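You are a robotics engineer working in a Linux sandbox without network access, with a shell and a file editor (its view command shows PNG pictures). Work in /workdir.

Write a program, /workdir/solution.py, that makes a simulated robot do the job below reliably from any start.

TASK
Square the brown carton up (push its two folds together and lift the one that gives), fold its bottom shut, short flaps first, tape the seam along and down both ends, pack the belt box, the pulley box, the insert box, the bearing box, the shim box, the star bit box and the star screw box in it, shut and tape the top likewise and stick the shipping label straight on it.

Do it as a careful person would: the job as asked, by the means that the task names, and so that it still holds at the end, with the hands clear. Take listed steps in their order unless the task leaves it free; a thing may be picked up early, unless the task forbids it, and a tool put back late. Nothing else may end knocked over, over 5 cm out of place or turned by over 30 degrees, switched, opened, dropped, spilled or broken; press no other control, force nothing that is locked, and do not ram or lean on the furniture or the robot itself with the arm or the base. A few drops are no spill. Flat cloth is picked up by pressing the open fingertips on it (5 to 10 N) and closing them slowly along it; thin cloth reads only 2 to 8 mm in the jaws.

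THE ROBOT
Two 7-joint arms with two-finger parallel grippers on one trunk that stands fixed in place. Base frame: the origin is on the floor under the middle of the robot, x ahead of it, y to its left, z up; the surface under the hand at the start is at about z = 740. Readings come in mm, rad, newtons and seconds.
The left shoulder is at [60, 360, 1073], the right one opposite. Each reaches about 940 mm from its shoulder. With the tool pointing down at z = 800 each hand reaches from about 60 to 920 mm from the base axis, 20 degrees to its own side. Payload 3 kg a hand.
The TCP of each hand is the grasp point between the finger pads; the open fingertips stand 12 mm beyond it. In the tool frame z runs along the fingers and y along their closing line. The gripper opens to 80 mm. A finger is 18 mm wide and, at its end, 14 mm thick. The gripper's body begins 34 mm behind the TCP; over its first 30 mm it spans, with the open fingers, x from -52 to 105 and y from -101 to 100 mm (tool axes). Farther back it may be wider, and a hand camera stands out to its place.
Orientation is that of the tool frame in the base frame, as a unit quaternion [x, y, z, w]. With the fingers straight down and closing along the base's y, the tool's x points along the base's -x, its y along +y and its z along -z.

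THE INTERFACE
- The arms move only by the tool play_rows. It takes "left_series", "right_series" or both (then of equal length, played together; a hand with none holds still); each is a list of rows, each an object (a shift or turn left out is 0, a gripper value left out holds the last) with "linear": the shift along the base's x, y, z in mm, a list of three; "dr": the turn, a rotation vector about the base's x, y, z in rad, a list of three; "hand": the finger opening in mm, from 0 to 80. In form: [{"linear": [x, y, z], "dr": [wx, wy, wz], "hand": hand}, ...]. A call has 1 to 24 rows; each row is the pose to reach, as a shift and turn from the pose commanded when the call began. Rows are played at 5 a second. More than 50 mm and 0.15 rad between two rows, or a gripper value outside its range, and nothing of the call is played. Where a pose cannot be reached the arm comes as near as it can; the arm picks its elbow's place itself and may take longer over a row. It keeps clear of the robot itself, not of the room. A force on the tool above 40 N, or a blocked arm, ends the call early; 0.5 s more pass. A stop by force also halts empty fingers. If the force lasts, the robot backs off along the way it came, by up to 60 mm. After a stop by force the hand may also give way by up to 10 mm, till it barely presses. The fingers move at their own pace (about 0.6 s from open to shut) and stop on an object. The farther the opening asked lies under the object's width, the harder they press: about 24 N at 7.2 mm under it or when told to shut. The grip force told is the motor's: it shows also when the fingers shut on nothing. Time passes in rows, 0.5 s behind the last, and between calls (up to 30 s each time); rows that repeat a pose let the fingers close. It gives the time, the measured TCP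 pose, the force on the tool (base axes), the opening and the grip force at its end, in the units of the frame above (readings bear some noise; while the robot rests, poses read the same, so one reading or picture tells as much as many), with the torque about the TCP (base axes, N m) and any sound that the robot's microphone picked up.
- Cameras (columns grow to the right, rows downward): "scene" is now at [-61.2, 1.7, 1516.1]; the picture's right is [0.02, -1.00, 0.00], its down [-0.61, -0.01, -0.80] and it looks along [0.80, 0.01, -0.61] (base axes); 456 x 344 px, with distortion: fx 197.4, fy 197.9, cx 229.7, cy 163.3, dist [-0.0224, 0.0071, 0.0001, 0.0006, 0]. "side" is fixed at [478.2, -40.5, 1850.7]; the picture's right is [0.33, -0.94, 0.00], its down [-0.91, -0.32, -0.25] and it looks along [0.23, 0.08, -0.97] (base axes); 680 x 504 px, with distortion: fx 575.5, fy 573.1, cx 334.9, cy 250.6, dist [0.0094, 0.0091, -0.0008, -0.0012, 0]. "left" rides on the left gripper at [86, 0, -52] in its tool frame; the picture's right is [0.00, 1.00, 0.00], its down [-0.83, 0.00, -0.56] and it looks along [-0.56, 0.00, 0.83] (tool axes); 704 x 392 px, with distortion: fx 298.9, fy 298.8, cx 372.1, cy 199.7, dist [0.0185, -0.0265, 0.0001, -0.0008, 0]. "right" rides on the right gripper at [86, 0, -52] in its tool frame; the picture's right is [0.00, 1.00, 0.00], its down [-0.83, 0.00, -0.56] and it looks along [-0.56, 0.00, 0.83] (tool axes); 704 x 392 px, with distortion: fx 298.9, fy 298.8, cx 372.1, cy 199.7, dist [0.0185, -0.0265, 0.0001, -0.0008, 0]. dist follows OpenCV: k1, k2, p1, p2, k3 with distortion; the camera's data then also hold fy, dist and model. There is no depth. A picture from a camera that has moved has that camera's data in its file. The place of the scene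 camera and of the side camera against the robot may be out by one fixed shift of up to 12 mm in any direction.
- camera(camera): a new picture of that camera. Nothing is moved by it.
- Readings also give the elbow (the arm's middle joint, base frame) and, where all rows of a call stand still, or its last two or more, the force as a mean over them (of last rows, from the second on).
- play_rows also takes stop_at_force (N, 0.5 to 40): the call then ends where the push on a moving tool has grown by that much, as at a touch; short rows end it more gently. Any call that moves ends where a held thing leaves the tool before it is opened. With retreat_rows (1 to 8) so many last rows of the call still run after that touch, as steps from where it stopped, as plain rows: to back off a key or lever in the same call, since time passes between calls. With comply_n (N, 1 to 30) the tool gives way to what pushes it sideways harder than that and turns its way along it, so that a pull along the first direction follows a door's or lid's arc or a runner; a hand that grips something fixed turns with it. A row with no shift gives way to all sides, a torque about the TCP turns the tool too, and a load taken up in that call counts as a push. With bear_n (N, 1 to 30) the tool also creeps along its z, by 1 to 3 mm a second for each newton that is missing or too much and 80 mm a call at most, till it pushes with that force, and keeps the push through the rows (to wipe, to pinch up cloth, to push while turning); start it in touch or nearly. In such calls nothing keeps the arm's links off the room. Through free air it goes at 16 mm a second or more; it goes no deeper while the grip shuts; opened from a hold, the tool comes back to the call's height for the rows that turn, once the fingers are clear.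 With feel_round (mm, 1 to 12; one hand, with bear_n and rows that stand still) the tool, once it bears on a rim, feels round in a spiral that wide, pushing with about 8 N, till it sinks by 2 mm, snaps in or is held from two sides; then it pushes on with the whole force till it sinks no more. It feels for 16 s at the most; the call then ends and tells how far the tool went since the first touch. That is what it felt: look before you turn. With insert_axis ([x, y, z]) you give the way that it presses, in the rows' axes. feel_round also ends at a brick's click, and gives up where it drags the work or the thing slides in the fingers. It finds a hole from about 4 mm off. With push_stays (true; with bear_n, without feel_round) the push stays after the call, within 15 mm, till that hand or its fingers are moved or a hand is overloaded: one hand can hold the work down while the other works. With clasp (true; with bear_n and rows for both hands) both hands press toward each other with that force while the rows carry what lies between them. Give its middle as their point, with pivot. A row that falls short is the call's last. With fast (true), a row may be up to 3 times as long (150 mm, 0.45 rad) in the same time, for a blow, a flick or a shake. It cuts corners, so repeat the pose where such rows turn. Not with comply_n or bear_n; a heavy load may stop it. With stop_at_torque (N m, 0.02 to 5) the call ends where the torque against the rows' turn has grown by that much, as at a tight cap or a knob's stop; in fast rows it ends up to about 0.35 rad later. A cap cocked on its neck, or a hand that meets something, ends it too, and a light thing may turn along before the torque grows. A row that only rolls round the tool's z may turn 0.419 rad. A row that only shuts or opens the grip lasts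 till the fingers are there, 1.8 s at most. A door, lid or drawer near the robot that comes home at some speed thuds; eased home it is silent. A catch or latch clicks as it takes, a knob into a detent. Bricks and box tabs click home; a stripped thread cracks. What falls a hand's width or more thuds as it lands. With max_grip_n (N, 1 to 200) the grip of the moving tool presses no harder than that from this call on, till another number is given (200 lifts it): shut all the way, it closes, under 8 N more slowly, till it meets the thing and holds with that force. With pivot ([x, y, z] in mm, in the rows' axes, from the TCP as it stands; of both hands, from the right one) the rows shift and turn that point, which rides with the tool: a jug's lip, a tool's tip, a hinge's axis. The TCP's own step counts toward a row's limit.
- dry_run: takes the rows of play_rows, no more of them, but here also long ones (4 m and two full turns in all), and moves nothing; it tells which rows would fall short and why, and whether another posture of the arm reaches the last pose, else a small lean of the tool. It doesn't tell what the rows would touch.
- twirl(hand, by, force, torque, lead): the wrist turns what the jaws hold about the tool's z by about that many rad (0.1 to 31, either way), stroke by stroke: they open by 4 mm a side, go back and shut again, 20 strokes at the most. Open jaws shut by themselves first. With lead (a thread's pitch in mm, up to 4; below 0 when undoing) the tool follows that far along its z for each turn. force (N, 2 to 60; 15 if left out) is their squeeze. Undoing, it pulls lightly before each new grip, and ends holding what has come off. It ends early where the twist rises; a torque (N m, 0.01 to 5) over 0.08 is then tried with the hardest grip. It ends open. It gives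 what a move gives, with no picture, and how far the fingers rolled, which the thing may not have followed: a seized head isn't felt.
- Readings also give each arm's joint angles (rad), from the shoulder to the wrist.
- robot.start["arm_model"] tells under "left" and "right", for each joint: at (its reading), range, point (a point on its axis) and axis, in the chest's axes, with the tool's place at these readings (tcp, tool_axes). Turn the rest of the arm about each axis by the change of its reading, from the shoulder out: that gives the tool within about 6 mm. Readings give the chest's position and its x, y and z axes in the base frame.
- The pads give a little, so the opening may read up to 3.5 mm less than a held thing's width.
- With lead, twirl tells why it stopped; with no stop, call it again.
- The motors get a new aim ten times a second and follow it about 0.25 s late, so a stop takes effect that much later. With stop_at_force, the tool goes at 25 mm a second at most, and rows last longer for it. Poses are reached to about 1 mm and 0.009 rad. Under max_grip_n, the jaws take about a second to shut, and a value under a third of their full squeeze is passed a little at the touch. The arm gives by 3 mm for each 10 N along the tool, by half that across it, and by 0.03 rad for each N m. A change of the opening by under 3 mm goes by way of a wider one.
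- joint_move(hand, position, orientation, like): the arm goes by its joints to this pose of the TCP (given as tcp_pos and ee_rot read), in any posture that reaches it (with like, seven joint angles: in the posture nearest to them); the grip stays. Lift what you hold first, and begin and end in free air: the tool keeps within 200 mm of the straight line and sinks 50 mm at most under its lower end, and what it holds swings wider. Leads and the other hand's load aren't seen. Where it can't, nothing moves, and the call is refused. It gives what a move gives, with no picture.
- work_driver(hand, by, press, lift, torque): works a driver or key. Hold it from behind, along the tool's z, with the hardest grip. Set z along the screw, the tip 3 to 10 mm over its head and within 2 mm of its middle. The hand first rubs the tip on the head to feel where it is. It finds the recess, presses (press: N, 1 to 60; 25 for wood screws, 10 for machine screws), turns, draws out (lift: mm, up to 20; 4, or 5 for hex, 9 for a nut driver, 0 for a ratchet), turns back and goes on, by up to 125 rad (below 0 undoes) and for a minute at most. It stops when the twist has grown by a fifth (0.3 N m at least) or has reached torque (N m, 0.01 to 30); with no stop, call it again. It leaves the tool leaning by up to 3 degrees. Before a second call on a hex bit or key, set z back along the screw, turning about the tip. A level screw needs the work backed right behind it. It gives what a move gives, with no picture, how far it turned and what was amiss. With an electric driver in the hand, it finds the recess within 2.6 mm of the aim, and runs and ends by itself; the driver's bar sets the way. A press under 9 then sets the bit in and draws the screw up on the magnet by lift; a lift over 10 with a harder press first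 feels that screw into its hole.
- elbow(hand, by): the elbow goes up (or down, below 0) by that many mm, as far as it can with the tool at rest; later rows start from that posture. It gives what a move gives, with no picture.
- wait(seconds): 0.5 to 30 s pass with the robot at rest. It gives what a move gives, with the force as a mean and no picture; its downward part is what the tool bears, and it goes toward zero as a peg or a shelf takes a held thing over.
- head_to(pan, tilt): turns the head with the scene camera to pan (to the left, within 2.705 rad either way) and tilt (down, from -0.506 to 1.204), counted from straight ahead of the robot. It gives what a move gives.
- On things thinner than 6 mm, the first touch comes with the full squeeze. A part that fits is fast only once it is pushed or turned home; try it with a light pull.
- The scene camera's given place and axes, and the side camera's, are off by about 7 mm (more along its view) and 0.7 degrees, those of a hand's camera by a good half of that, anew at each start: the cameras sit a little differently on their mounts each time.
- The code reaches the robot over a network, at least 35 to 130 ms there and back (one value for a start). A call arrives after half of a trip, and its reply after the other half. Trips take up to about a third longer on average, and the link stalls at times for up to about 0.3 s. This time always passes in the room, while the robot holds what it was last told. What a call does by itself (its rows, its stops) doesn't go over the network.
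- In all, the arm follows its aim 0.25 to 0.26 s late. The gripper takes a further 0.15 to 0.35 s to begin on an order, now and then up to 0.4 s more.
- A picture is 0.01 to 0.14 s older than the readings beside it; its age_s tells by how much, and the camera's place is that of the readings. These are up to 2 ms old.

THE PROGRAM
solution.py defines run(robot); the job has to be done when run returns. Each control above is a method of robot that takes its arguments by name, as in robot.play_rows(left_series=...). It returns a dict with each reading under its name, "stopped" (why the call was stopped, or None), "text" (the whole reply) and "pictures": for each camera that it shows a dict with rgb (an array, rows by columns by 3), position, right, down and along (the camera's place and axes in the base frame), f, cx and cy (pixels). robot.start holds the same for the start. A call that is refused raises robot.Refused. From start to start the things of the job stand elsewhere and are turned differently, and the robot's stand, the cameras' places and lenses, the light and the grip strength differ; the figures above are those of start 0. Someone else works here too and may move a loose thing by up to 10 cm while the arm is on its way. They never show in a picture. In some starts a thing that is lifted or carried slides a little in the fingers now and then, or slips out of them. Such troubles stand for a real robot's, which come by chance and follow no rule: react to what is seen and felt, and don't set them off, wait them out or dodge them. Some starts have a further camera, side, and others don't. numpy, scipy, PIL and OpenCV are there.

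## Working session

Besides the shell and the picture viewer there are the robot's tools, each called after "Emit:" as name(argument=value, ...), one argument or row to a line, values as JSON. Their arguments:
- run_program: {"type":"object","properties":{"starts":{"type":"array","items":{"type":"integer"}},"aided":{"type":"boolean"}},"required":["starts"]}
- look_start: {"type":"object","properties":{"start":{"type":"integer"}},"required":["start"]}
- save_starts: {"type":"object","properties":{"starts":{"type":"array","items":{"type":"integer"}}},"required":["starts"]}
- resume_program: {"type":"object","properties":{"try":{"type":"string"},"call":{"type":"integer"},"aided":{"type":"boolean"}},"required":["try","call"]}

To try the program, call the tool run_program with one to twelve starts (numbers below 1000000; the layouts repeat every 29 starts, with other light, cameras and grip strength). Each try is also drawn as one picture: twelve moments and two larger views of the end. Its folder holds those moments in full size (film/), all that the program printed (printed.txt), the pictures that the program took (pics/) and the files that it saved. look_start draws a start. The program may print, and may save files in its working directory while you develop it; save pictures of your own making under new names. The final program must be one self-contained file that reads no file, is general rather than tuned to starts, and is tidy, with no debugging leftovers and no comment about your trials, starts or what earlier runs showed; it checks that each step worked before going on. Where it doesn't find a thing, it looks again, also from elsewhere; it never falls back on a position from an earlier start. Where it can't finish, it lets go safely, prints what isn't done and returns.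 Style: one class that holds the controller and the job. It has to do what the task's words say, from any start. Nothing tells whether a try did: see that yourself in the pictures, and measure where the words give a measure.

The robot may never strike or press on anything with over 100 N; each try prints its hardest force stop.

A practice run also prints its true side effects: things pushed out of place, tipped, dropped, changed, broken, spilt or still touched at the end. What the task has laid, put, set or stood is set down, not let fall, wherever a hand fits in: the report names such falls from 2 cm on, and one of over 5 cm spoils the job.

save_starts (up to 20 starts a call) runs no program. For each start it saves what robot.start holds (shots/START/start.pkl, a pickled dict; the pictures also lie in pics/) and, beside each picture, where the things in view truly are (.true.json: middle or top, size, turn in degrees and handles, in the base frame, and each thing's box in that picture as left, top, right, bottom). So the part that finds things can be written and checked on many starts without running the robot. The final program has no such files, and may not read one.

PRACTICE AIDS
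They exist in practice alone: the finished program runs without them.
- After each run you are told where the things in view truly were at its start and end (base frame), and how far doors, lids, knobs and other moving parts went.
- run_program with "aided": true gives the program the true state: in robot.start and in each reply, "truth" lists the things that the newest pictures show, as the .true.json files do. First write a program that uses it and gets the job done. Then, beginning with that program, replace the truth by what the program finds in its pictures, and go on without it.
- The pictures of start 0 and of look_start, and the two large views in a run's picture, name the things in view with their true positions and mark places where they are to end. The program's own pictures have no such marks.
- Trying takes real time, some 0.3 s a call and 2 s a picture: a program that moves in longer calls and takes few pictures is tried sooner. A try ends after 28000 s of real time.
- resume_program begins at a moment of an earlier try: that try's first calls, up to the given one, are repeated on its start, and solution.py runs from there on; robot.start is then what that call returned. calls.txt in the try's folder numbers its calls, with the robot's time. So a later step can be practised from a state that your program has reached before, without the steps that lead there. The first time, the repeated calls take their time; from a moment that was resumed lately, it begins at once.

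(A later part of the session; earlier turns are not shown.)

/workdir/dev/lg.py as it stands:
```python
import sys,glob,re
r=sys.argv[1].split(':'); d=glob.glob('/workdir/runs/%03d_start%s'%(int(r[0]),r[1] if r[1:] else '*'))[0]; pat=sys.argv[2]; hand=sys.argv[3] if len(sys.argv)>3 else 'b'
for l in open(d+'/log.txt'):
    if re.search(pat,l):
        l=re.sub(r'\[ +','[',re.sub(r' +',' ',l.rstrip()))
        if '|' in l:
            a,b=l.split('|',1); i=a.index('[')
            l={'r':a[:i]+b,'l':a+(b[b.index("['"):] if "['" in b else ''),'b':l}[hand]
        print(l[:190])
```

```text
truly, at the start (base frame, mm): brown carton middle [711.0, 90.0, 742.0], turned -84.0 degrees; belt box middle [681.0, 300.0, 754.0], turned -77.0 degrees; brown carton inside top [667.0, 86.0, 823.0], turned -84.0 degrees; pulley box middle [803.0, 265.0, 755.0], turned -97.0 degrees; insert box middle [587.0, 284.0, 751.0], turned -77.0 degrees; bearing box middle [647.0, 447.0, 754.0], turned -102.0 degrees; shim box middle [878.0, 337.0, 750.0], turned -116.0 degrees; star bit box middle [851.0, 443.0, 750.0], turned -126.0 degrees; star screw box middle [714.0, 464.0, 751.0], turned -103.0 degrees; shipping label middle [724.0, -432.0, 815.0], turned -100.0 degrees; brown carton back bottom flap middle [636.0, -78.0, 751.0], turned to 0.0 degrees (shut 90.0, open 0.0); brown carton back wall middle [727.0, -69.0, 751.0], turned to 178.0 degrees (shut 90.0, open 0.0); red tape gun middle [744.0, -241.0, 769.0], turned 2.0 degrees; brown carton back top flap middle [818.0, -60.0, 751.0], turned to 0.0 degrees (shut 90.0, open 0.0); brown carton front bottom flap middle [620.0, 81.0, 742.0], turned to 0.0 degrees (shut 90.0, open 0.0); brown carton left bottom flap middle [621.0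, 111.0, 748.0], turned to 0.0 degrees (shut 90.0, open 0.0)
truly, at the end (base frame, mm): brown carton middle [650.0, -89.0, 792.0], turned 169.0 degrees; belt box middle [655.0, -39.0, 757.0], turned 79.0 degrees; brown carton inside top [665.0, -9.0, 748.0], turned 169.0 degrees; pulley box middle [673.0, 33.0, 758.0], turned -10.0 degrees; insert box middle [658.0, -44.0, 782.0], turned 169.0 degrees; bearing box middle [671.0, 31.0, 787.0], turned -101.0 degrees; shim box middle [658.0, -44.0, 803.0], turned 79.0 degrees; star bit box middle [670.0, 28.0, 811.0], turned -101.0 degrees; star screw box middle [658.0, -43.0, 824.0], turned 79.0 degrees; shipping label middle [615.0, -38.0, 845.0], turned -101.0 degrees; brown carton back top flap middle [671.0, 32.0, 843.0], turned to 89.8 degrees (shut 90.0, open 0.0); brown carton front top flap middle [657.0, -49.0, 843.0], turned to 90.1 degrees (shut 90.0, open 0.0); brown carton right top flap middle [594.0, 6.0, 839.0], turned to 89.8 degrees (shut 90.0, open 0.0); brown carton back wall middle [678.0, 72.0, 792.0], turned to 91.0 degrees (shut 90.0, open 0.0); brown carton left top flap middle [734.0, -22.0, 839.0], turned to 89.8 degrees (shut 90.0, open 0.0); brown carton right wall middle [554.0, 13.0, 792.0], turned to 89.0 degrees (shut 90.0, open 0.0)
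truly, parts that move: brown carton back bottom flap turns from 90 (shut) to 0 (open) degrees: 0 at the start, -42.5 to 90.3 on the way, 90 at the end; brown carton back wall turns from 90 (shut) to 0 (open) degrees: 178 at the start, 89.9 to 178 on the way, 91 at the end; brown carton back top flap turns from 90 (shut) to 0 (open) degrees: 0 at the start, -89.1 to 90.3 on the way, 89.8 at the end; brown carton front bottom flap turns from 90 (shut) to 0 (open) degrees: 0 at the start, -42 to 90.3 on the way, 90 at the end; brown carton left bottom flap turns from 90 (shut) to 0 (open) degrees: 0 at the start, -6.3 to 96 on the way, 89.7 at the end; brown carton left wall turns from 90 (shut) to 0 (open) degrees: 2 at the start, 2 to 135 on the way, 89 at the end; brown carton left top flap turns from 90 (shut) to 0 (open) degrees: 0 at the start, -38.2 to 96.9 on the way, 89.8 at the end; brown carton right wall turns from 90 (shut) to 0 (open) degrees: 2 at the start, 2 to 135 on the way, 89 at the end
0@0 1@53 2@74 3@101 4@119 5@200 6@223 7@251 8@271 9@290 10@310 11@329 12@349 13@368 14@388 15@405 16@425 17@504 The carton is packed, taped and labelled.
100@564

start 290: the program ran to its end; ended at 1092 s after 585 calls; force stops 0; side effects: none; picture: runs/123_start290/film.png
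truly, at the start (base frame, mm): brown carton middle [679.0, 139.0, 742.0], turned -76.0 degrees; belt box middle [710.0, 320.0, 754.0], turned -92.0 degrees; brown carton inside top [635.0, 128.0, 823.0], turned -76.0 degrees; pulley box middle [809.0, 323.0, 755.0], turned -88.0 degrees; insert box middle [632.0, 320.0, 751.0], turned -75.0 degrees; bearing box middle [608.0, 424.0, 754.0], turned -93.0 degrees; shim box middle [876.0, 266.0, 750.0], turned -94.0 degrees; star bit box middle [792.0, 470.0, 750.0], turned -62.0 degrees; star screw box middle [713.0, 413.0, 751.0], turned -67.0 degrees; shipping label middle [810.0, -419.0, 815.0], turned -85.0 degrees; brown carton back bottom flap middle [629.0, -38.0, 751.0], turned to 0.0 degrees (shut 90.0, open 0.0); brown carton front bottom flap middle [590.0, 117.0, 742.0], turned to 0.0 degrees (shut 90.0, open 0.0); brown carton back wall middle [718.0, -16.0, 751.0], turned to 178.0 degrees (shut 90.0, open 0.0); brown carton left bottom flap middle [586.0, 147.0, 748.0], turned to 0.0 degrees (shut 90.0, open 0.0); brown carton left wall middle [671.0, 169.0, 748.0], turned to 2.0 degrees (shut 90.0, open 0.0); brown carton back top flap middle [806.0, 7.0, 751.0], turned to 0.0 degrees (shut 90.0, open 0.0)
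truly, at the end (base frame, mm): brown carton middle [647.0, -90.0, 792.0], turned 168.0 degrees; belt box middle [655.0, -42.0, 757.0], turned 79.0 degrees; brown carton inside top [664.0, -9.0, 748.0], turned 168.0 degrees; pulley box middle [670.0, 34.0, 758.0], turned -101.0 degrees; insert box middle [654.0, -48.0, 782.0], turned -11.0 degrees; bearing box middle [670.0, 34.0, 787.0], turned -101.0 degrees; shim box middle [653.0, -48.0, 803.0], turned 168.0 degrees; star bit box middle [669.0, 30.0, 811.0], turned -101.0 degrees; star screw box middle [654.0, -46.0, 824.0], turned 78.0 degrees; shipping label middle [609.0, -36.0, 845.0], turned -102.0 degrees; brown carton front top flap middle [656.0, -50.0, 843.0], turned to 90.1 degrees (shut 90.0, open 0.0); brown carton back top flap middle [670.0, 31.0, 843.0], turned to 89.9 degrees (shut 90.0, open 0.0); brown carton left top flap middle [732.0, -24.0, 839.0], turned to 89.8 degrees (shut 90.0, open 0.0); brown carton right top flap middle [593.0, 6.0, 839.0], turned to 89.8 degrees (shut 90.0, open 0.0); brown carton back wall middle [678.0, 71.0, 792.0], turned to 90.9 degrees (shut 90.0, open 0.0); brown carton right wall middle [553.0, 14.0, 792.0], turned to 89.1 degrees (shut 90.0, open 0.0)
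truly, parts that move: brown carton back bottom flap turns from 90 (shut) to 0 (open) degrees: 0 at the start, -43.3 to 90.3 on the way, 90 at the end; brown carton front bottom flap turns from 90 (shut) to 0 (open) degrees: 0 at the start, -42.6 to 90.3 on the way, 90 at the end; brown carton back wall turns from 90 (shut) to 0 (open) degrees: 178 at the start, 89.9 to 178 on the way, 90.9 at the end; brown carton left bottom flap turns from 90 (shut) to 0 (open) degrees: 0 at the start, -6.8 to 95.2 on the way, 89.7 at the end; brown carton left wall turns from 90 (shut) to 0 (open) degrees: 2 at the start, 2 to 135 on the way, 89.1 at the end; brown carton back top flap turns from 90 (shut) to 0 (open) degrees: 0 at the start, -89.4 to 90.3 on the way, 89.9 at the end; brown carton left top flap turns from 90 (shut) to 0 (open) degrees: 0 at the start, -37.6 to 94.7 on the way, 89.8 at the end; brown carton front top flap turns from 90 (shut) to 0 (open) degrees: 0 at the start, -89.2 to 90.3 on the way, 90.1 at the end
0@0 1@53 2@74 3@101 4@119 5@200 6@223 7@251 8@271 9@290 FAIL packing the insert box RuntimeError('the insert box is not in the fingers') [('<lambda>', 1491), ('pack', 1358), ('take_box', 1336)] #303
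again 9@308 10@333 11@352 12@372 13@391 14@411 15@428 16@448 17@529 The carton is packed, taped and labelled.
100@585

start 291: the program ran to its end; ended at 1155 s after 651 calls; force stops 0; side effects: none; picture: runs/123_start291/film.png
truly, at the start (base frame, mm): brown carton middle [668.0, 97.0, 742.0], turned -91.0 degrees; belt box middle [726.0, 313.0, 754.0], turned -77.0 degrees; brown carton inside top [623.0, 98.0, 823.0], turned -91.0 degrees; pulley box middle [816.0, 326.0, 755.0], turned -87.0 degrees; insert box middle [619.0, 280.0, 751.0], turned -105.0 degrees; bearing box middle [601.0, 445.0, 754.0], turned -100.0 degrees; shim box middle [912.0, 330.0, 750.0], turned -75.0 degrees; star bit box middle [831.0, 425.0, 750.0], turned -91.0 degrees; star screw box middle [720.0, 464.0, 751.0], turned -80.0 degrees; shipping label middle [852.0, -417.0, 815.0], turned -106.0 degrees; brown carton back bottom flap middle [575.0, -62.0, 751.0], turned to 0.0 degrees (shut 90.0, open 0.0); brown carton right bottom flap middle [579.0, -92.0, 745.0], turned to -0.0 degrees (shut 90.0, open 0.0); brown carton back wall middle [666.0, -63.0, 751.0], turned to 178.0 degrees (shut 90.0, open 0.0); brown carton back top flap middle [758.0, -63.0, 751.0], turned to 0.0 degrees (shut 90.0, open 0.0); brown carton front bottom flap middle [576.0, 98.0, 742.0], turned to 0.0 degrees (shut 90.0, open 0.0); brown carton left bottom flap middle [581.0, 128.0, 748.0], turned to 0.0 degrees (shut 90.0, open 0.0)
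truly, at the end (base frame, mm): brown carton middle [654.0, -89.0, 792.0], turned 169.0 degrees; belt box middle [659.0, -41.0, 757.0], turned 79.0 degrees; brown carton inside top [670.0, -8.0, 748.0], turned 169.0 degrees; pulley box middle [678.0, 32.0, 758.0], turned -101.0 degrees; insert box middle [660.0, -45.0, 782.0], turned -12.0 degrees; bearing box middle [676.0, 37.0, 787.0], turned -102.0 degrees; shim box middle [661.0, -43.0, 803.0], turned 168.0 degrees; star bit box middle [674.0, 31.0, 811.0], turned -101.0 degrees; star screw box middle [660.0, -45.0, 824.0], turned 78.0 degrees; shipping label middle [620.0, -38.0, 845.0], turned -101.0 degrees; brown carton back top flap middle [677.0, 32.0, 843.0], turned to 89.8 degrees (shut 90.0, open 0.0); brown carton front top flap middle [662.0, -49.0, 843.0], turned to 90.0 degrees (shut 90.0, open 0.0); brown carton right top flap middle [600.0, 6.0, 839.0], turned to 89.7 degrees (shut 90.0, open 0.0); brown carton left top flap middle [739.0, -23.0, 839.0], turned to 89.7 degrees (shut 90.0, open 0.0); brown carton back wall middle [685.0, 72.0, 792.0], turned to 90.5 degrees (shut 90.0, open 0.0); brown carton right wall middle [560.0, 14.0, 792.0], turned to 89.5 degrees (shut 90.0, open 0.0)
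truly, parts that move: brown carton back bottom flap turns from 90 (shut) to 0 (open) degrees: 0 at the start, -41.4 to 90.3 on the way, 90 at the end; brown carton right bottom flap turns from 90 (shut) to 0 (open) degrees: -0 at the start, -6.9 to 95.4 on the way, 89.7 at the end; brown carton back wall turns from 90 (shut) to 0 (open) degrees: 178 at the start, 89.3 to 178 on the way, 90.5 at the end; brown carton back top flap turns from 90 (shut) to 0 (open) degrees: 0 at the start, -85.2 to 90.3 on the way, 89.8 at the end; brown carton front bottom flap turns from 90 (shut) to 0 (open) degrees: 0 at the start, -42 to 90.3 on the way, 90 at the end; brown carton left bottom flap turns from 90 (shut) to 0 (open) degrees: 0 at the start, -7 to 94.6 on the way, 89.7 at the end; brown carton left wall turns from 90 (shut) to 0 (open) degrees: 2 at the start, 2 to 135 on the way, 89.5 at the end; brown carton left top flap turns from 90 (shut) to 0 (open) degrees: 0 at the start, -36.9 to 95.5 on the way, 89.7 at the end
0@0 1@53 2@74 3@101 4@119 5@206 6@230 7@258 8@278 9@297 10@317 11@336 12@356   #370 pack:1362 ['stopped in row 7 (left hand): the held thing left the tool; the commanded pose is now the measured one']
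FAIL packing the star bit box RuntimeError('stopped in row 7 (left hand): the held thing left the tool; the commanded pose is now the measured one') [('<lambda>', 1491), ('pack', 1362), ('go', 289), ('move', 260)] #370
again 12@375    box v56 (70, 28, 20) [837.1 418.7  96.3   1. ] 0 #390
  #403 pack:1362 ['stopped in row 8 (left hand): the held thing left the tool; the commanded pose is now the measured one']
FAIL packing the star bit box RuntimeError('stopped in row 8 (left hand): the held thing left the tool; the commanded pose is now the measured one') [('<lambda>', 1491), ('pack', 1362), ('go', 289), ('move', 260)] #403
again 12@408    box v63 (70, 20, 28) [834.4 419.9  92.5   1. ] 0 #423
   box v66 (70, 28, 20) [825.  420.2  92.4   1. ] 0 #436
13@454 14@474 15@491 16@511 17@591 The carton is packed, taped and labelled.
100@651

start 292: the program ran to its end; ended at 1294 s after 711 calls; force stops 0; side effects: none; picture: runs/123_start292/film.png
truly, at the start (base frame, mm): brown carton middle [670.0, 127.0, 742.0], turned -70.0 degrees; belt box middle [698.0, 315.0, 754.0], turned -72.0 degrees; brown carton inside top [628.0, 112.0, 823.0], turned -70.0 degrees; pulley box middle [810.0, 304.0, 755.0], turned -91.0 degrees; insert box middle [621.0, 295.0, 751.0], turned -93.0 degrees; bearing box middle [638.0, 415.0, 754.0], turned -118.0 degrees; shim box middle [900.0, 284.0, 750.0], turned -105.0 degrees; star bit box middle [835.0, 425.0, 750.0], turned -76.0 degrees; star screw box middle [724.0, 465.0, 751.0], turned -68.0 degrees; shipping label middle [885.0, -400.0, 815.0], turned -92.0 degrees; brown carton back bottom flap middle [639.0, -55.0, 751.0], turned to 0.0 degrees (shut 90.0, open 0.0); brown carton front bottom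 flap middle [584.0, 96.0, 742.0], turned to 0.0 degrees (shut 90.0, open 0.0); brown carton left bottom flap middle [577.0, 125.0, 748.0], turned to 0.0 degrees (shut 90.0, open 0.0); brown carton back wall middle [725.0, -23.0, 751.0], turned to 178.0 degrees (shut 90.0, open 0.0); brown carton left wall middle [660.0, 155.0, 748.0], turned to 2.0 degrees (shut 90.0, open 0.0); brown carton back top flap middle [810.0, 8.0, 751.0], turned to 0.0 degrees (shut 90.0, open 0.0)
truly, at the end (base frame, mm): brown carton middle [650.0, -89.0, 792.0], turned 169.0 degrees; belt box middle [655.0, -40.0, 757.0], turned -101.0 degrees; brown carton inside top [666.0, -9.0, 748.0], turned 169.0 degrees; pulley box middle [673.0, 37.0, 758.0], turned -11.0 degrees; insert box middle [656.0, -45.0, 782.0], turned -11.0 degrees; bearing box middle [671.0, 33.0, 787.0], turned -102.0 degrees; shim box middle [656.0, -46.0, 803.0], turned 169.0 degrees; star bit box middle [670.0, 30.0, 811.0], turned -101.0 degrees; star screw box middle [657.0, -44.0, 824.0], turned 79.0 degrees; shipping label middle [612.0, -37.0, 845.0], turned -102.0 degrees; brown carton front top flap middle [658.0, -49.0, 843.0], turned to 90.0 degrees (shut 90.0, open 0.0); brown carton back top flap middle [673.0, 32.0, 843.0], turned to 89.8 degrees (shut 90.0, open 0.0); brown carton left top flap middle [735.0, -23.0, 839.0], turned to 89.7 degrees (shut 90.0, open 0.0); brown carton right top flap middle [596.0, 5.0, 839.0], turned to 89.7 degrees (shut 90.0, open 0.0); brown carton back wall middle [681.0, 72.0, 792.0], turned to 90.6 degrees (shut 90.0, open 0.0); brown carton left wall middle [775.0, -30.0, 792.0], turned to 89.4 degrees (shut 90.0, open 0.0)
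truly, parts that move: brown carton back bottom flap turns from 90 (shut) to 0 (open) degrees: 0 at the start, -42.9 to 90.3 on the way, 89.9 at the end; brown carton front bottom flap turns from 90 (shut) to 0 (open) degrees: 0 at the start, -42.1 to 90.3 on the way, 90 at the end; brown carton left bottom flap turns from 90 (shut) to 0 (open) degrees: 0 at the start, -6.6 to 95 on the way, 89.7 at the end; brown carton back wall turns from 90 (shut) to 0 (open) degrees: 178 at the start, 89.8 to 178 on the way, 90.6 at the end; brown carton left wall turns from 90 (shut) to 0 (open) degrees: 2 at the start, 2 to 135 on the way, 89.4 at the end; brown carton back top flap turns from 90 (shut) to 0 (open) degrees: 0 at the start, -87.9 to 90.3 on the way, 89.8 at the end; brown carton left top flap turns from 90 (shut) to 0 (open) degrees: 0 at the start, -36.6 to 96.7 on the way, 89.7 at the end; brown carton front top flap turns from 90 (shut) to 0 (open) degrees: 0 at the start, -88.2 to 90.3 on the way, 90 at the end
0@0 1@53 2@74 3@101 4@119 5@201 6@224 7@252   #268 pack:1367 ['heard: thud', 'stopped in row 7 (left hand): the held thing left the tool; the commanded pose is now the measured one']
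FAIL packing the belt box RuntimeError('stopped in row 7 (left hand): the held thing left the tool; the commanded pose is now the measured one') [('<lambda>', 1491), ('pack', 1367), ('go', 289), ('move', 260)] #268
again 7@273    box v46 (80, 44, 28) [696.7 159.1  78.    0.8] 0 #288
   box v49 (80, 44, 28) [721.3 206.1  78.    0.8] 0 #308
  #321 pack:1362 ['stopped in row 10 (left hand): the held thing left the tool; the commanded pose is now the measured one']
FAIL packing the belt box RuntimeError('stopped in row 10 (left hand): the held thing left the tool; the commanded pose is now the measured one') [('<lambda>', 1491), ('pack', 1362), ('go', 289), ('move', 260)] #321
again 7@326    box v56 (80, 44, 28) [736.4 280.6  79.    0.8] 0 #341
   box v59 (80, 44, 28) [724.4 278.6  80.    0.8] 0 #357
   box v62 (80, 44, 28) [727.  307.6  80.    0.8] 0 #373
   box v65 (80, 44, 28) [729.5 310.2  80.    0.8] 0 #389
8@408 9@427 10@447 11@466 12@486 13@505 14@530 15@547 16@567 17@653 The carton is packed, taped and labelled.
100@711

start 293: the program ran to its end; ended at 1059 s after 585 calls; force stops 0; side effects: none; picture: runs/123_start293/film.png
truly, at the start (base frame, mm): brown carton middle [653.0, 141.0, 742.0], turned -78.0 degrees; belt box middle [735.0, 332.0, 754.0], turned -92.0 degrees; brown carton inside top [610.0, 132.0, 823.0], turned -78.0 degrees; pulley box middle [810.0, 327.0, 755.0], turned -100.0 degrees; insert box middle [637.0, 314.0, 751.0], turned -99.0 degrees; bearing box middle [648.0, 459.0, 754.0], turned -97.0 degrees; shim box middle [885.0, 427.0, 750.0], turned -105.0 degrees; star bit box middle [804.0, 414.0, 750.0], turned -122.0 degrees; star screw box middle [737.0, 419.0, 751.0], turned -96.0 degrees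; shipping label middle [757.0, -399.0, 815.0], turned -118.0 degrees; brown carton back wall middle [686.0, -15.0, 751.0], turned to 178.0 degrees (shut 90.0, open 0.0); brown carton back bottom flap middle [596.0, -34.0, 751.0], turned to 0.0 degrees (shut 90.0, open 0.0); brown carton back top flap middle [775.0, 3.0, 751.0], turned to 0.0 degrees (shut 90.0, open 0.0); brown carton front bottom flap middle [564.0, 123.0, 742.0], turned to 0.0 degrees (shut 90.0, open 0.0); red tape gun middle [744.0, -241.0, 769.0], turned 2.0 degrees; brown carton left wall middle [647.0, 171.0, 748.0], turned to 2.0 degrees (shut 90.0, open 0.0)
truly, at the end (base frame, mm): brown carton middle [652.0, -92.0, 792.0], turned 169.0 degrees; belt box middle [660.0, -40.0, 757.0], turned 79.0 degrees; pulley box middle [674.0, 29.0, 758.0], turned -102.0 degrees; insert box middle [659.0, -47.0, 782.0], turned 79.0 degrees; bearing box middle [676.0, 31.0, 787.0], turned -102.0 degrees; shim box middle [660.0, -47.0, 803.0], turned 79.0 degrees; star bit box middle [674.0, 27.0, 811.0], turned -101.0 degrees; star screw box middle [659.0, -48.0, 824.0], turned 78.0 degrees; shipping label middle [617.0, -41.0, 845.0], turned -102.0 degrees; brown carton front top flap middle [660.0, -52.0, 843.0], turned to 90.1 degrees (shut 90.0, open 0.0); brown carton back top flap middle [673.0, 30.0, 843.0], turned to 89.9 degrees (shut 90.0, open 0.0); brown carton right top flap middle [597.0, 4.0, 839.0], turned to 89.8 degrees (shut 90.0, open 0.0); brown carton left top flap middle [736.0, -26.0, 839.0], turned to 89.8 degrees (shut 90.0, open 0.0); brown carton back wall middle [681.0, 69.0, 792.0], turned to 91.1 degrees (shut 90.0, open 0.0); red tape gun middle [708.0, -240.0, 769.0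], turned 2.0 degrees; brown carton right wall middle [557.0, 11.0, 792.0], turned to 88.9 degrees (shut 90.0, open 0.0)
truly, parts that move: brown carton back wall turns from 90 (shut) to 0 (open) degrees: 178 at the start, 45 to 178 on the way, 91.1 at the end; brown carton back bottom flap turns from 90 (shut) to 0 (open) degrees: 0 at the start, -41.5 to 90.3 on the way, 90 at the end; brown carton back top flap turns from 90 (shut) to 0 (open) degrees: 0 at the start, -90.1 to 90.3 on the way, 89.9 at the end; brown carton front bottom flap turns from 90 (shut) to 0 (open) degrees: 0 at the start, -42 to 90.3 on the way, 90 at the end; brown carton left wall turns from 90 (shut) to 0 (open) degrees: 2 at the start, 2 to 135 on the way, 88.9 at the end; brown carton left bottom flap turns from 90 (shut) to 0 (open) degrees: 0 at the start, -7.2 to 95.4 on the way, 89.7 at the end; brown carton left top flap turns from 90 (shut) to 0 (open) degrees: 0 at the start, -37.4 to 95 on the way, 89.8 at the end; brown carton front top flap turns from 90 (shut) to 0 (open) degrees: 0 at the start, -89.5 to 90.3 on the way, 90.1 at the end
0@0 1@53 2@74 3@101 4@119 5@216 6@238 7@266 8@286 9@305 10@325 11@344 12@364 13@388 14@408 15@425 16@445 17@529 The carton is packed, taped and labelled.
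100@585

start 294: the program ran to its end; ended at 1035 s after 529 calls; force stops 0; side effects: none; picture: runs/123_start294/film.png
truly, at the start (base frame, mm): brown carton middle [711.0, 90.0, 742.0], turned -84.0 degrees; belt box middle [681.0, 300.0, 754.0], turned -77.0 degrees; brown carton inside top [667.0, 86.0, 823.0], turned -84.0 degrees; pulley box middle [803.0, 265.0, 755.0], turned -97.0 degrees; insert box middle [587.0, 284.0, 751.0], turned -77.0 degrees; bearing box middle [647.0, 447.0, 754.0], turned -102.0 degrees; shim box middle [878.0, 337.0, 750.0], turned -116.0 degrees; star bit box middle [851.0, 443.0, 750.0], turned -126.0 degrees; star screw box middle [714.0, 464.0, 751.0], turned -103.0 degrees; shipping label middle [724.0, -432.0, 815.0], turned -100.0 degrees; brown carton back bottom flap middle [636.0, -78.0, 751.0], turned to 0.0 degrees (shut 90.0, open 0.0); brown carton front bottom flap middle [620.0, 81.0, 742.0], turned to 0.0 degrees (shut 90.0, open 0.0); brown carton left bottom flap middle [621.0, 111.0, 748.0], turned to 0.0 degrees (shut 90.0, open 0.0); brown carton back wall middle [727.0, -69.0, 751.0], turned to 178.0 degrees (shut 90.0, open 0.0); brown carton left wall middle [708.0, 120.0, 748.0], turned to 2.0 degrees (shut 90.0, open 0.0); red tape gun middle [744.0, -241.0, 769.0], turned 2.0 degrees
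truly, at the end (base frame, mm): brown carton middle [930.0, -87.0, 792.0], turned -108.0 degrees; belt box middle [879.0, -74.0, 757.0], turned 162.0 degrees; brown carton inside top [852.0, -62.0, 748.0], turned -108.0 degrees; pulley box middle [811.0, -51.0, 758.0], turned 73.0 degrees; insert box middle [884.0, -75.0, 782.0], turned 162.0 degrees; bearing box middle [811.0, -51.0, 787.0], turned -18.0 degrees; shim box middle [887.0, -74.0, 803.0], turned 162.0 degrees; star bit box middle [816.0, -54.0, 811.0], turned -17.0 degrees; star screw box middle [886.0, -75.0, 824.0], turned 161.0 degrees; shipping label middle [724.0, -432.0, 815.0], turned -100.0 degrees; label feeder middle [750.0, -436.0, 777.0], turned -100.0 degrees; red tape gun middle [743.0, -240.0, 769.0], turned 3.0 degrees; brown carton right top flap middle [830.0, -130.0, 841.0], turned to 87.1 degrees (shut 90.0, open 0.0); brown carton right wall middle [818.0, -169.0, 792.0], turned to 89.9 degrees (shut 90.0, open 0.0); brown carton back top flap middle [801.0, -46.0, 872.0], turned to 44.6 degrees (shut 90.0, open 0.0)
truly, parts that move: brown carton back bottom flap turns from 90 (shut) to 0 (open) degrees: 0 at the start, -44.1 to 90.3 on the way, 90 at the end; brown carton front bottom flap turns from 90 (shut) to 0 (open) degrees: 0 at the start, -43.3 to 90.3 on the way, 90 at the end; brown carton left bottom flap turns from 90 (shut) to 0 (open) degrees: 0 at the start, -5.7 to 95.9 on the way, 89.7 at the end; brown carton back wall turns from 90 (shut) to 0 (open) degrees: 178 at the start, 45 to 178 on the way, 90.1 at the end; brown carton left wall turns from 90 (shut) to 0 (open) degrees: 2 at the start, 2 to 135 on the way, 89.9 at the end; brown carton left top flap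 turns from 90 (shut) to 0 (open) degrees: 0 at the start, -37.3 to 96 on the way, 87.2 at the end; brown carton back top flap turns from 90 (shut) to 0 (open) degrees: 0 at the start, -90.7 to 90.3 on the way, 44.6 at the end; brown carton right wall turns from 90 (shut) to 0 (open) degrees: 2 at the start, 2 to 135 on the way, 89.9 at the end
0@0 1@53 2@74 3@101 4@119 5@200 6@224 7@252 8@272 9@291 10@311 11@330 12@350 13@369 14@389 15@406 16@426 FAIL the top's tape RuntimeError('the tape parted on the way') [('seal', 1186), ('tape_seam', 1158)] #490
again 16@504   #515 watch:821 ['right hand out of reach, approached as far as the arm can: row 7 (row 7: the arm is stretched; short by 9.0 mm and 0.035 rad)']
FAIL the top's tape RuntimeError('the left hand did not reach its pose') [('seal', 1189), ('watch', 821), ('both', 298), ('move', 260)] #515
again 16@517   #518 watch:821 ['right hand out of reach, approached as far as the arm can: row 10 (row 10: the arm is stretched; short by 19.0 mm and 0.07 rad)']
FAIL the top's tape RuntimeError('the left hand did not reach its pose') [('seal', 1182), ('watch', 821), ('both', 298), ('move', 260)] #518
again 16@520   #521 watch:821 ['right hand out of reach, approached as far as the arm can: row 10 (row 10: the arm is stretched; short by 19.0 mm and 0.07 rad)']
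FAIL the top's tape RuntimeError('the left hand did not reach its pose') [('seal', 1182), ('watch', 821), ('both', 298), ('move', 260)] #521
again 16@523   #524 watch:821 ['right hand out of reach, approached as far as the arm can: row 10 (row 10: the arm is stretched; short by 20.0 mm and 0.087 rad)']
FAIL the top's tape RuntimeError('the left hand did not reach its pose') [('seal', 1182), ('watch', 821), ('both', 298), ('move', 260)] #524
again 16@526   #527 watch:821 ['right hand out of reach, approached as far as the arm can: row 10 (row 10: the arm is stretched; short by 18.0 mm and 0.07 rad)']
FAIL the top's tape RuntimeError('the left hand did not reach its pose') [('seal', 1182), ('watch', 821), ('both', 298), ('move', 260)] #527
Stopped: the left hand did not reach its pose. Not done: the top's tape, putting the tape gun back, the label.
100@529

start 22: the program ran to its end; ended at 1084 s after 561 calls; force stops 0; side effects: none; picture: runs/123_start22/film.png
truly, at the start (base frame, mm): brown carton middle [725.0, 130.0, 742.0], turned -90.0 degrees; belt box middle [710.0, 320.0, 754.0], turned -92.0 degrees; brown carton inside top [680.0, 130.0, 823.0], turned -90.0 degrees; pulley box middle [800.0, 310.0, 755.0], turned -86.0 degrees; insert box middle [625.0, 315.0, 751.0], turned -87.0 degrees; bearing box middle [640.0, 415.0, 754.0], turned -95.0 degrees; shim box middle [885.0, 340.0, 750.0], turned -88.0 degrees; star bit box middle [805.0, 415.0, 750.0], turned -94.0 degrees; star screw box middle [725.0, 420.0, 751.0], turned -84.0 degrees; shipping label middle [845.0, -380.0, 815.0], turned -90.0 degrees; brown carton back bottom flap middle [634.0, -30.0, 751.0], turned to 0.0 degrees (shut 90.0, open 0.0); brown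 carton back wall middle [725.0, -30.0, 751.0], turned to 178.0 degrees (shut 90.0, open 0.0); brown carton front bottom flap middle [634.0, 130.0, 742.0], turned to 0.0 degrees (shut 90.0, open 0.0); brown carton left bottom flap middle [638.0, 160.0, 748.0], turned to 0.0 degrees (shut 90.0, open 0.0); red tape gun middle [744.0, -241.0, 769.0], turned 2.0 degrees; brown carton left wall middle [725.0, 160.0, 748.0], turned to 2.0 degrees (shut 90.0, open 0.0)
truly, at the end (base frame, mm): brown carton middle [654.0, -91.0, 792.0], turned 169.0 degrees; belt box middle [664.0, -40.0, 757.0], turned 79.0 degrees; brown carton inside top [670.0, -10.0, 748.0], turned 169.0 degrees; pulley box middle [679.0, 33.0, 758.0], turned -11.0 degrees; insert box middle [664.0, -46.0, 782.0], turned 79.0 degrees; bearing box middle [678.0, 30.0, 787.0], turned -101.0 degrees; shim box middle [663.0, -48.0, 803.0], turned 169.0 degrees; star bit box middle [677.0, 27.0, 811.0], turned -101.0 degrees; star screw box middle [663.0, -45.0, 824.0], turned 79.0 degrees; shipping label middle [619.0, -39.0, 845.0], turned -101.0 degrees; brown carton back top flap middle [677.0, 30.0, 843.0], turned to 89.9 degrees (shut 90.0, open 0.0); brown carton front top flap middle [662.0, -51.0, 843.0], turned to 90.1 degrees (shut 90.0, open 0.0); brown carton right top flap middle [600.0, 4.0, 839.0], turned to 89.8 degrees (shut 90.0, open 0.0); brown carton back wall middle [685.0, 70.0, 792.0], turned to 90.6 degrees (shut 90.0, open 0.0); brown carton left top flap middle [740.0, -24.0, 839.0], turned to 89.8 degrees (shut 90.0, open 0.0); brown carton right wall middle [560.0, 12.0, 792.0], turned to 89.4 degrees (shut 90.0, open 0.0)
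truly, parts that move: brown carton back bottom flap turns from 90 (shut) to 0 (open) degrees: 0 at the start, -42.6 to 90.3 on the way, 89.9 at the end; brown carton back wall turns from 90 (shut) to 0 (open) degrees: 178 at the start, 45 to 178 on the way, 90.6 at the end; brown carton front bottom flap turns from 90 (shut) to 0 (open) degrees: 0 at the start, -43.1 to 90.3 on the way, 90 at the end; brown carton left bottom flap turns from 90 (shut) to 0 (open) degrees: 0 at the start, -6.4 to 94.9 on the way, 89.7 at the end; brown carton left wall turns from 90 (shut) to 0 (open) degrees: 2 at the start, 2 to 135 on the way, 89.4 at the end; brown carton left top flap turns from 90 (shut) to 0 (open) degrees: 0 at the start, -36.4 to 96.1 on the way, 89.8 at the end; brown carton right wall turns from 90 (shut) to 0 (open) degrees: 2 at the start, 2 to 135 on the way, 89.4 at the end; brown carton front top flap turns from 90 (shut) to 0 (open) degrees: 0 at the start, -88.9 to 90.3 on the way, 90.1 at the end
0@0 1@53 2@74 3@101 4@119 5@202 6@226 7@254 8@274 9@293 10@313 11@332 12@352 13@371 14@391 15@408 16@428 17@505 The carton is packed, taped and labelled.
100@561
```

```bash
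cd /workdir && cp dev/final_121.py solution.py
```

```text
(no output)
```

```bash
cd /workdir; cmp solution.py dev/final_121.py && echo final-in-place; python3 dev/lg.py 123:294 '^(4[4-9][0-9]|50[0-4]) |seat' b | cut -c1-185 | tail -66
```

```text
final-in-place
 seat droop 4.7 twist -0.2
 seat droop 8.7 twist 0.4
441 tape_seam:1137 t856 [639.3 -5.2 910.3] F[0.2 1.2 -0.7] g70.2 | [679. -260.6 952.5] F[-0.4 -0.1 -3.5] g22.2 Tz0.24
442 tape_seam:1138 t858 [639.1 -5.3 859.4] F[-0.9 3. 8.6] g29.6 | [678.8 -260.6 952.5] F[-0.3 -0.1 -4. ] g22.2 Tz0.26
443 press:312 t860 [639.1 -5.3 859.4] F[-0.7 2.1 9.3] g29.6 | [678.8 -260.6 952.4] F[-0.2 0. -4. ] g22.2 Tz0.23
444 press:316 t860 [639.1 -5.3 859.1] F[-1.7 3.5 13.7] g29.6 | [678.7 -260.6 952.5] F[-1. -0.1 -3.9] g22.2 Tz0.24
445 press:312 t862 [639.1 -5.3 859.1] F[-1.2 3.2 13.3] g29.6 | [678.7 -260.6 952.5] F[-0.1 0.2 -4.3] g22.2 Tz0.24
446 start_tape:1119 t865 [639.2 -5.3 859.1] F[-0.2 1.7 12.4] g29.6 | [798.8 -39.5 989.9] F[0.1 -0.4 -4.7] g22.2 Tz0.14
447 look:407 t866 [639.2 -5.4 859.1] F[-1.2 3. 13.4] g29.6 | [798.6 -39.5 990.3] F[-0.2 -0.1 -4.2] g22.2 Tz0.16
 seat droop 7.8 twist -0.1
449 start_tape:1122 t869 [639.2 -5.4 859.1] F[-1.1 3. 13.4] g29.6 | [798.6 -39.5 990.3] F[-0.1 0.2 -4. ] g22.2 Tz0.18
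450 start_tape:1128 t871 [639.2 -5.4 859.1] F[-1. 3. 13.4] g29.6 | [790.8 -37.9 989.6] F[-0.1 -0.3 -4.1] g22.2 Tz0.12
451 start_tape:1128 t872 [639.2 -5.4 859.1] F[-1. 2.9 13.3] g29.6 | [788.5 -37.7 989.9] F[-0.1 0.4 -4.1] g22.2 Tz0.13
452 start_tape:1128 t874 [639.2 -5.4 859.1] F[-1.3 2.9 13.1] g29.6 | [787. -37.8 989.8] F[-0.2 -0.3 -4.1] g22.2 Tz0.16
453 start_tape:1128 t875 [639.2 -5.4 859.1] F[-1.2 2.6 12.9] g29.6 | [785.4 -37.5 989.7] F[0.1 0.1 -4.2] g22.2 Tz0.14
454 start_tape:1128 t876 [639.2 -5.4 859.1] F[-0.7 2.8 13.2] g29.6 | [784.4 -36.9 989.3] F[0.2 -0.1 -4.2] g22.2 Tz0.16
455 start_tape:1128 t878 [639.2 -5.4 859.1] F[-0.9 2.9 13.2] g29.6 | [783.1 -36.6 990. ] F[-0.1 0.4 -4.1] g22.2 Tz0.12
456 start_tape:1128 t879 [639.2 -5.4 859.1] F[-0.8 2.9 13.4] g29.6 | [781.6 -36.5 989.6] F[-0. 0.1 -4. ] g22.2 Tz0.11
457 start_tape:1128 t881 [639.2 -5.5 859.1] F[-0.8 2.8 13.3] g29.6 | [779.8 -36.7 990.2] F[0.1 0.1 -3.9] g22.2 Tz-0.01
458 start_tape:1128 t882 [639.2 -5.5 859.1] F[-1. 2.8 13.4] g29.6 | [779.1 -35.8 990.4] F[1. -0.3 -4. ] g22.2 Tz-0.06
459 start_tape:1128 t883 [639.2 -5.5 859.1] F[-0.9 2.5 13.1] g29.6 | [777.6 -35.6 990.2] F[1.7 -0.3 -4.2] g22.2 Tz-0.14
460 start_tape:1128 t885 [639.2 -5.5 859.1] F[-1.1 2.9 13.5] g29.6 | [775.9 -35.1 990. ] F[2.6 -0.5 -4.3] g22.0 Tz-0.34
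461 start_tape:1128 t886 [639.2 -5.5 859.1] F[-1. 2.7 13.3] g29.6 | [774.5 -35.2 990.6] F[3.7 -1.1 -4.3] g22.0 Tz-0.52
462 start_tape:1128 t888 [639.2 -5.5 859.1] F[-1. 3.1 13.6] g29.6 | [773.3 -35.9 990.2] F[3.3 -0.7 -3.9] g22.0 Tz-0.56 ['heard: rip']
463 start_tape:1129 t893 [639.2 -5.5 859. ] F[-0.1 2.2 13.9] g29.6 | [764.3 -33. 1043.6] F[0.4 -0.4 3.6] g21.9 Tz0.03 ['heard: rip']
464 start_tape:1129 t894 [639.2 -5.5 859. ] F[-0.5 2.6 13. ] g29.6 | [764.5 -33.3 1043.6] F[0.8 -0.2 2.8] g21.9 Tz-0.03
465 roll:1105 t896 [639.2 -5.5 859. ] F[-0.1 2.4 12.9] g29.6 | [764.1 -33.3 1043.3] F[0.4 -1.9 15.3] g21.9 Tz0.01
466 roll:1105 t897 [639.2 -5.5 859. ] F[-0.2 2.4 12.8] g29.6 | [764.4 -33.3 1043.4] F[0.4 -0.8 7.2] g21.9 Tz-0.06
467 roll:1105 t899 [639.2 -5.5 859. ] F[0.1 2.2 12.7] g29.6 | [745.6 -29.1 1043.3] F[1.4 -0.4 7.8] g21.9 Tz-0.18
468 roll:1105 t901 [639.2 -5.5 859. ] F[-0.2 2.2 12.8] g29.6 | [724.2 -23.8 1043.6] F[1. -0.2 8.3] g21.9 Tz-0.16
469 look:407 t902 [639.2 -5.5 859. ] F[-0.3 2.1 12.7] g29.6 | [724.2 -23.8 1043.6] F[1.1 -0.4 8. ] g21.9 Tz-0.13
 seat droop 8.7 twist -0.7
471 roll:1105 t904 [639.2 -5.6 859. ] F[-0.3 2.4 12.7] g29.6 | [724.1 -24.3 1043.7] F[1.3 0.2 8.6] g21.9 Tz-0.11
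472 tape_seam:1148 t908 [678.3 58.5 875.3] F[0.4 -0.2 0. ] g79.9 | [724.4 -24.2 1043.7] F[1.5 0.3 9.4] g21.9 Tz-0.08
473 tape_seam:1150 t910 [678.9 59.1 859.6] F[-3.4 1.5 11.7] g79.8 | [724.1 -24. 1043.7] F[1.2 0.8 8.7] g21.9 Tz-0.00
474 press:312 t911 [678.9 59.1 859.6] F[-2.8 1.3 11.6] g79.8 | [724.1 -24.1 1043.7] F[0.8 0.4 8.2] g21.9 Tz-0.04
475 press:316 t912 [678.9 59.1 859.5] F[-3.7 1.7 14. ] g79.8 | [724. -24.1 1043.7] F[1.5 -0.2 8.3] g21.9 Tz-0.03
476 press:312 t913 [678.9 59.1 859.5] F[-3.3 1.2 13.9] g79.8 | [724. -24.1 1043.7] F[0.9 0.2 8.4] g21.9 Tz-0.08
477 roll:1105 t916 [678.9 59.1 859.5] F[-3.3 1.2 13.9] g79.8 | [679.9 -13.2 1043.3] F[1.7 0.9 9.8] g21.9 Tz-0.14 ['heard: snap']
478 roll:1105 t919 [678.9 59.1 859.5] F[-3.4 1.5 13.9] g79.8 | [630.8 -3.9 1043.4] F[0.9 -0.7 6.5] g21.9 Tz-0.08
479 roll:1105 t922 [678.9 59.1 859.5] F[-3.4 1.6 14.1] g79.8 | [592.2 5. 1043.4] F[1.4 -0.5 9.2] g21.9 Tz-0.15
480 roll:1105 t923 [678.9 59.1 859.5] F[-3.7 1.2 13.9] g79.8 | [575.1 7.6 1043.3] F[0.8 -0.8 6.9] g21.9 Tz-0.04
481 tape_seam:1155 t929 [679.3 59. 860.6] F[-2.9 2.5 15.2] g79.9 | [448.1 34.4 999.9] F[-2.2 0.4 -3.7] g21.9 Tz0.57
482 tape_seam:1155 t934 [680.3 58.7 861. ] F[0.2 -1.4 16. ] g79.9 | [370.4 50.9 892.4] F[-4.5 0.7 -3.2] g21.9 Tz0.55
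483 tape_seam:1155 t937 [680.3 58.7 861. ] F[-0.1 0. 16.4] g79.9 | [349.6 55.4 838.2] F[-0.1 -0.1 -4.3] g21.9 Tz0.28
484 roll:1105 t939 [680.3 58.7 861. ] F[0.1 0.1 16.4] g79.9 | [357.1 53.6 838.3] F[0. -0.1 -4.3] g21.9 Tz0.24
485 roll:1105 t940 [680.3 58.7 861. ] F[-0.1 0.2 16.4] g79.9 | [360. 52.5 838. ] F[-0.1 0.1 -4.2] g21.9 Tz0.29
486 roll:1105 t942 [680.3 58.7 861. ] F[0.3 0.2 16.1] g79.9 | [361. 52.7 838.3] F[-4.2 0.6 -4.2] g21.9 Tz0.30
487 roll:1105 t943 [680.4 58.7 861. ] F[1. -0.1 16.3] g79.9 | [361.1 52.3 838.3] F[-8.3 1.1 -3.7] g21.9 Tz0.27
488 roll:1105 t945 [680.4 58.7 861. ] F[0.8 -0.1 15.9] g79.9 | [361.1 52.3 838.3] F[-8.2 1.1 -4. ] g21.9 Tz0.24
489 roll:1105 t946 [680.5 58.7 861.1] F[1.1 -0.2 15.9] g79.9 | [361.2 53.2 823.6] F[-7.5 2. -3.4] g21.9 Tz0.14
490 roll:1105 t948 [680.5 58.7 861.1] F[1.2 -0.4 16.1] g79.9 | [361.2 53.5 808.4] F[-7.8 1.7 -3.3] g21.9 Tz0.13
491 cut_tape:1168 t954 [680.6 58.7 861.1] F[0.4 0.5 16.4] g79.9 | [404.9 44. 922.3] F[-2.5 1.2 -4.2] g21.9 Tz0.73
492 cut_tape:1168 t956 [680.6 58.7 861.1] F[0.9 -0. 16.5] g79.9 | [426.5 39.6 943.6] F[-2.5 0.5 -4.5] g21.9 Tz0.65
493 cut_tape:1173 t958 [680.6 58.7 861.1] F[1. -1.1 16. ] g79.9 | [383. 48.1 943.8] F[-1.2 0. -3.7] g21.9 Tz0.29
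494 cut_tape:1174 t961 [680. 138.8 1011.3] F[-0.9 0.3 -0.6] g79.9 | [383.5 48.4 943.9] F[-1. 0.6 -4.6] g21.9 Tz0.28
495 cut_tape:1176 t963 [680.2 138.7 1011.3] F[0.3 0.4 -0.2] g79.9 | [557. -163.1 1048.7] F[0. 0.5 -4.9] g21.9 Tz0.26
496 put_back:390 t964 [680.2 138.5 1011.2] F[-0. -0. -0.2] g79.9 | [557. -162.7 1048.6] F[-0.3 0.3 -4. ] g21.9 Tz0.27
497 put_back:391 t968 [679.8 138.4 1011.3] F[0.6 -0.2 -0.6] g79.9 | [707.4 -259.1 793.5] F[-5.7 -0.5 19.7] g21.7 Tz0.02
498 put_back:392 t970 [680.3 138.1 1011.2] F[-0.3 0.1 0.7] g79.9 | [707.3 -259.1 793.7] F[0.6 1. 2.2] g21.7 Tz-0.05 ["stopped in row 2 (right hand): the force on the tool changed by as 
499 put_back:393 t971 [680.4 138.3 1011.1] F[-0.1 -0. 0.1] g79.9 | [705.9 -259.5 792.8] F[0.3 -0.1 0.7] g46.7 Tz-0.00
500 put_back:396 t973 [680.6 138.3 1011. ] F[0. -0.8 -0.4] g79.9 | [705.6 -260.7 1098.6] F[-0.7 0.4 -0.9] g46.7 Tz-0.00
501 withdraw:1472 t975 [682.5 150.9 1046.6] F[0.1 1. 0. ] g79.9 | [706. -260.5 1099.5] F[0. -0.7 -0.6] g46.7 Tz-0.02
502 withdraw:1473 t976 [682.4 149.7 1058.6] F[-0.2 0.2 -0.6] g79.9 | [705.9 -260.6 1099.5] F[0.4 0.8 -0.2] g46.7 Tz-0.02
503 park:324 t979 [560.1 329.1 1099.9] F[0.2 0.5 -1.5] g79.9 | [706.2 -260.6 1099.4] F[0.4 0.3 -0.5] g46.7 Tz-0.02
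504 park:324 t982 [560.4 329.2 1099.7] F[0.5 1.4 -0.3] g79.9 | [559.7 -330.3 1099.8] F[-0.4 0.1 -0.4] g46.7 Tz0.01
```

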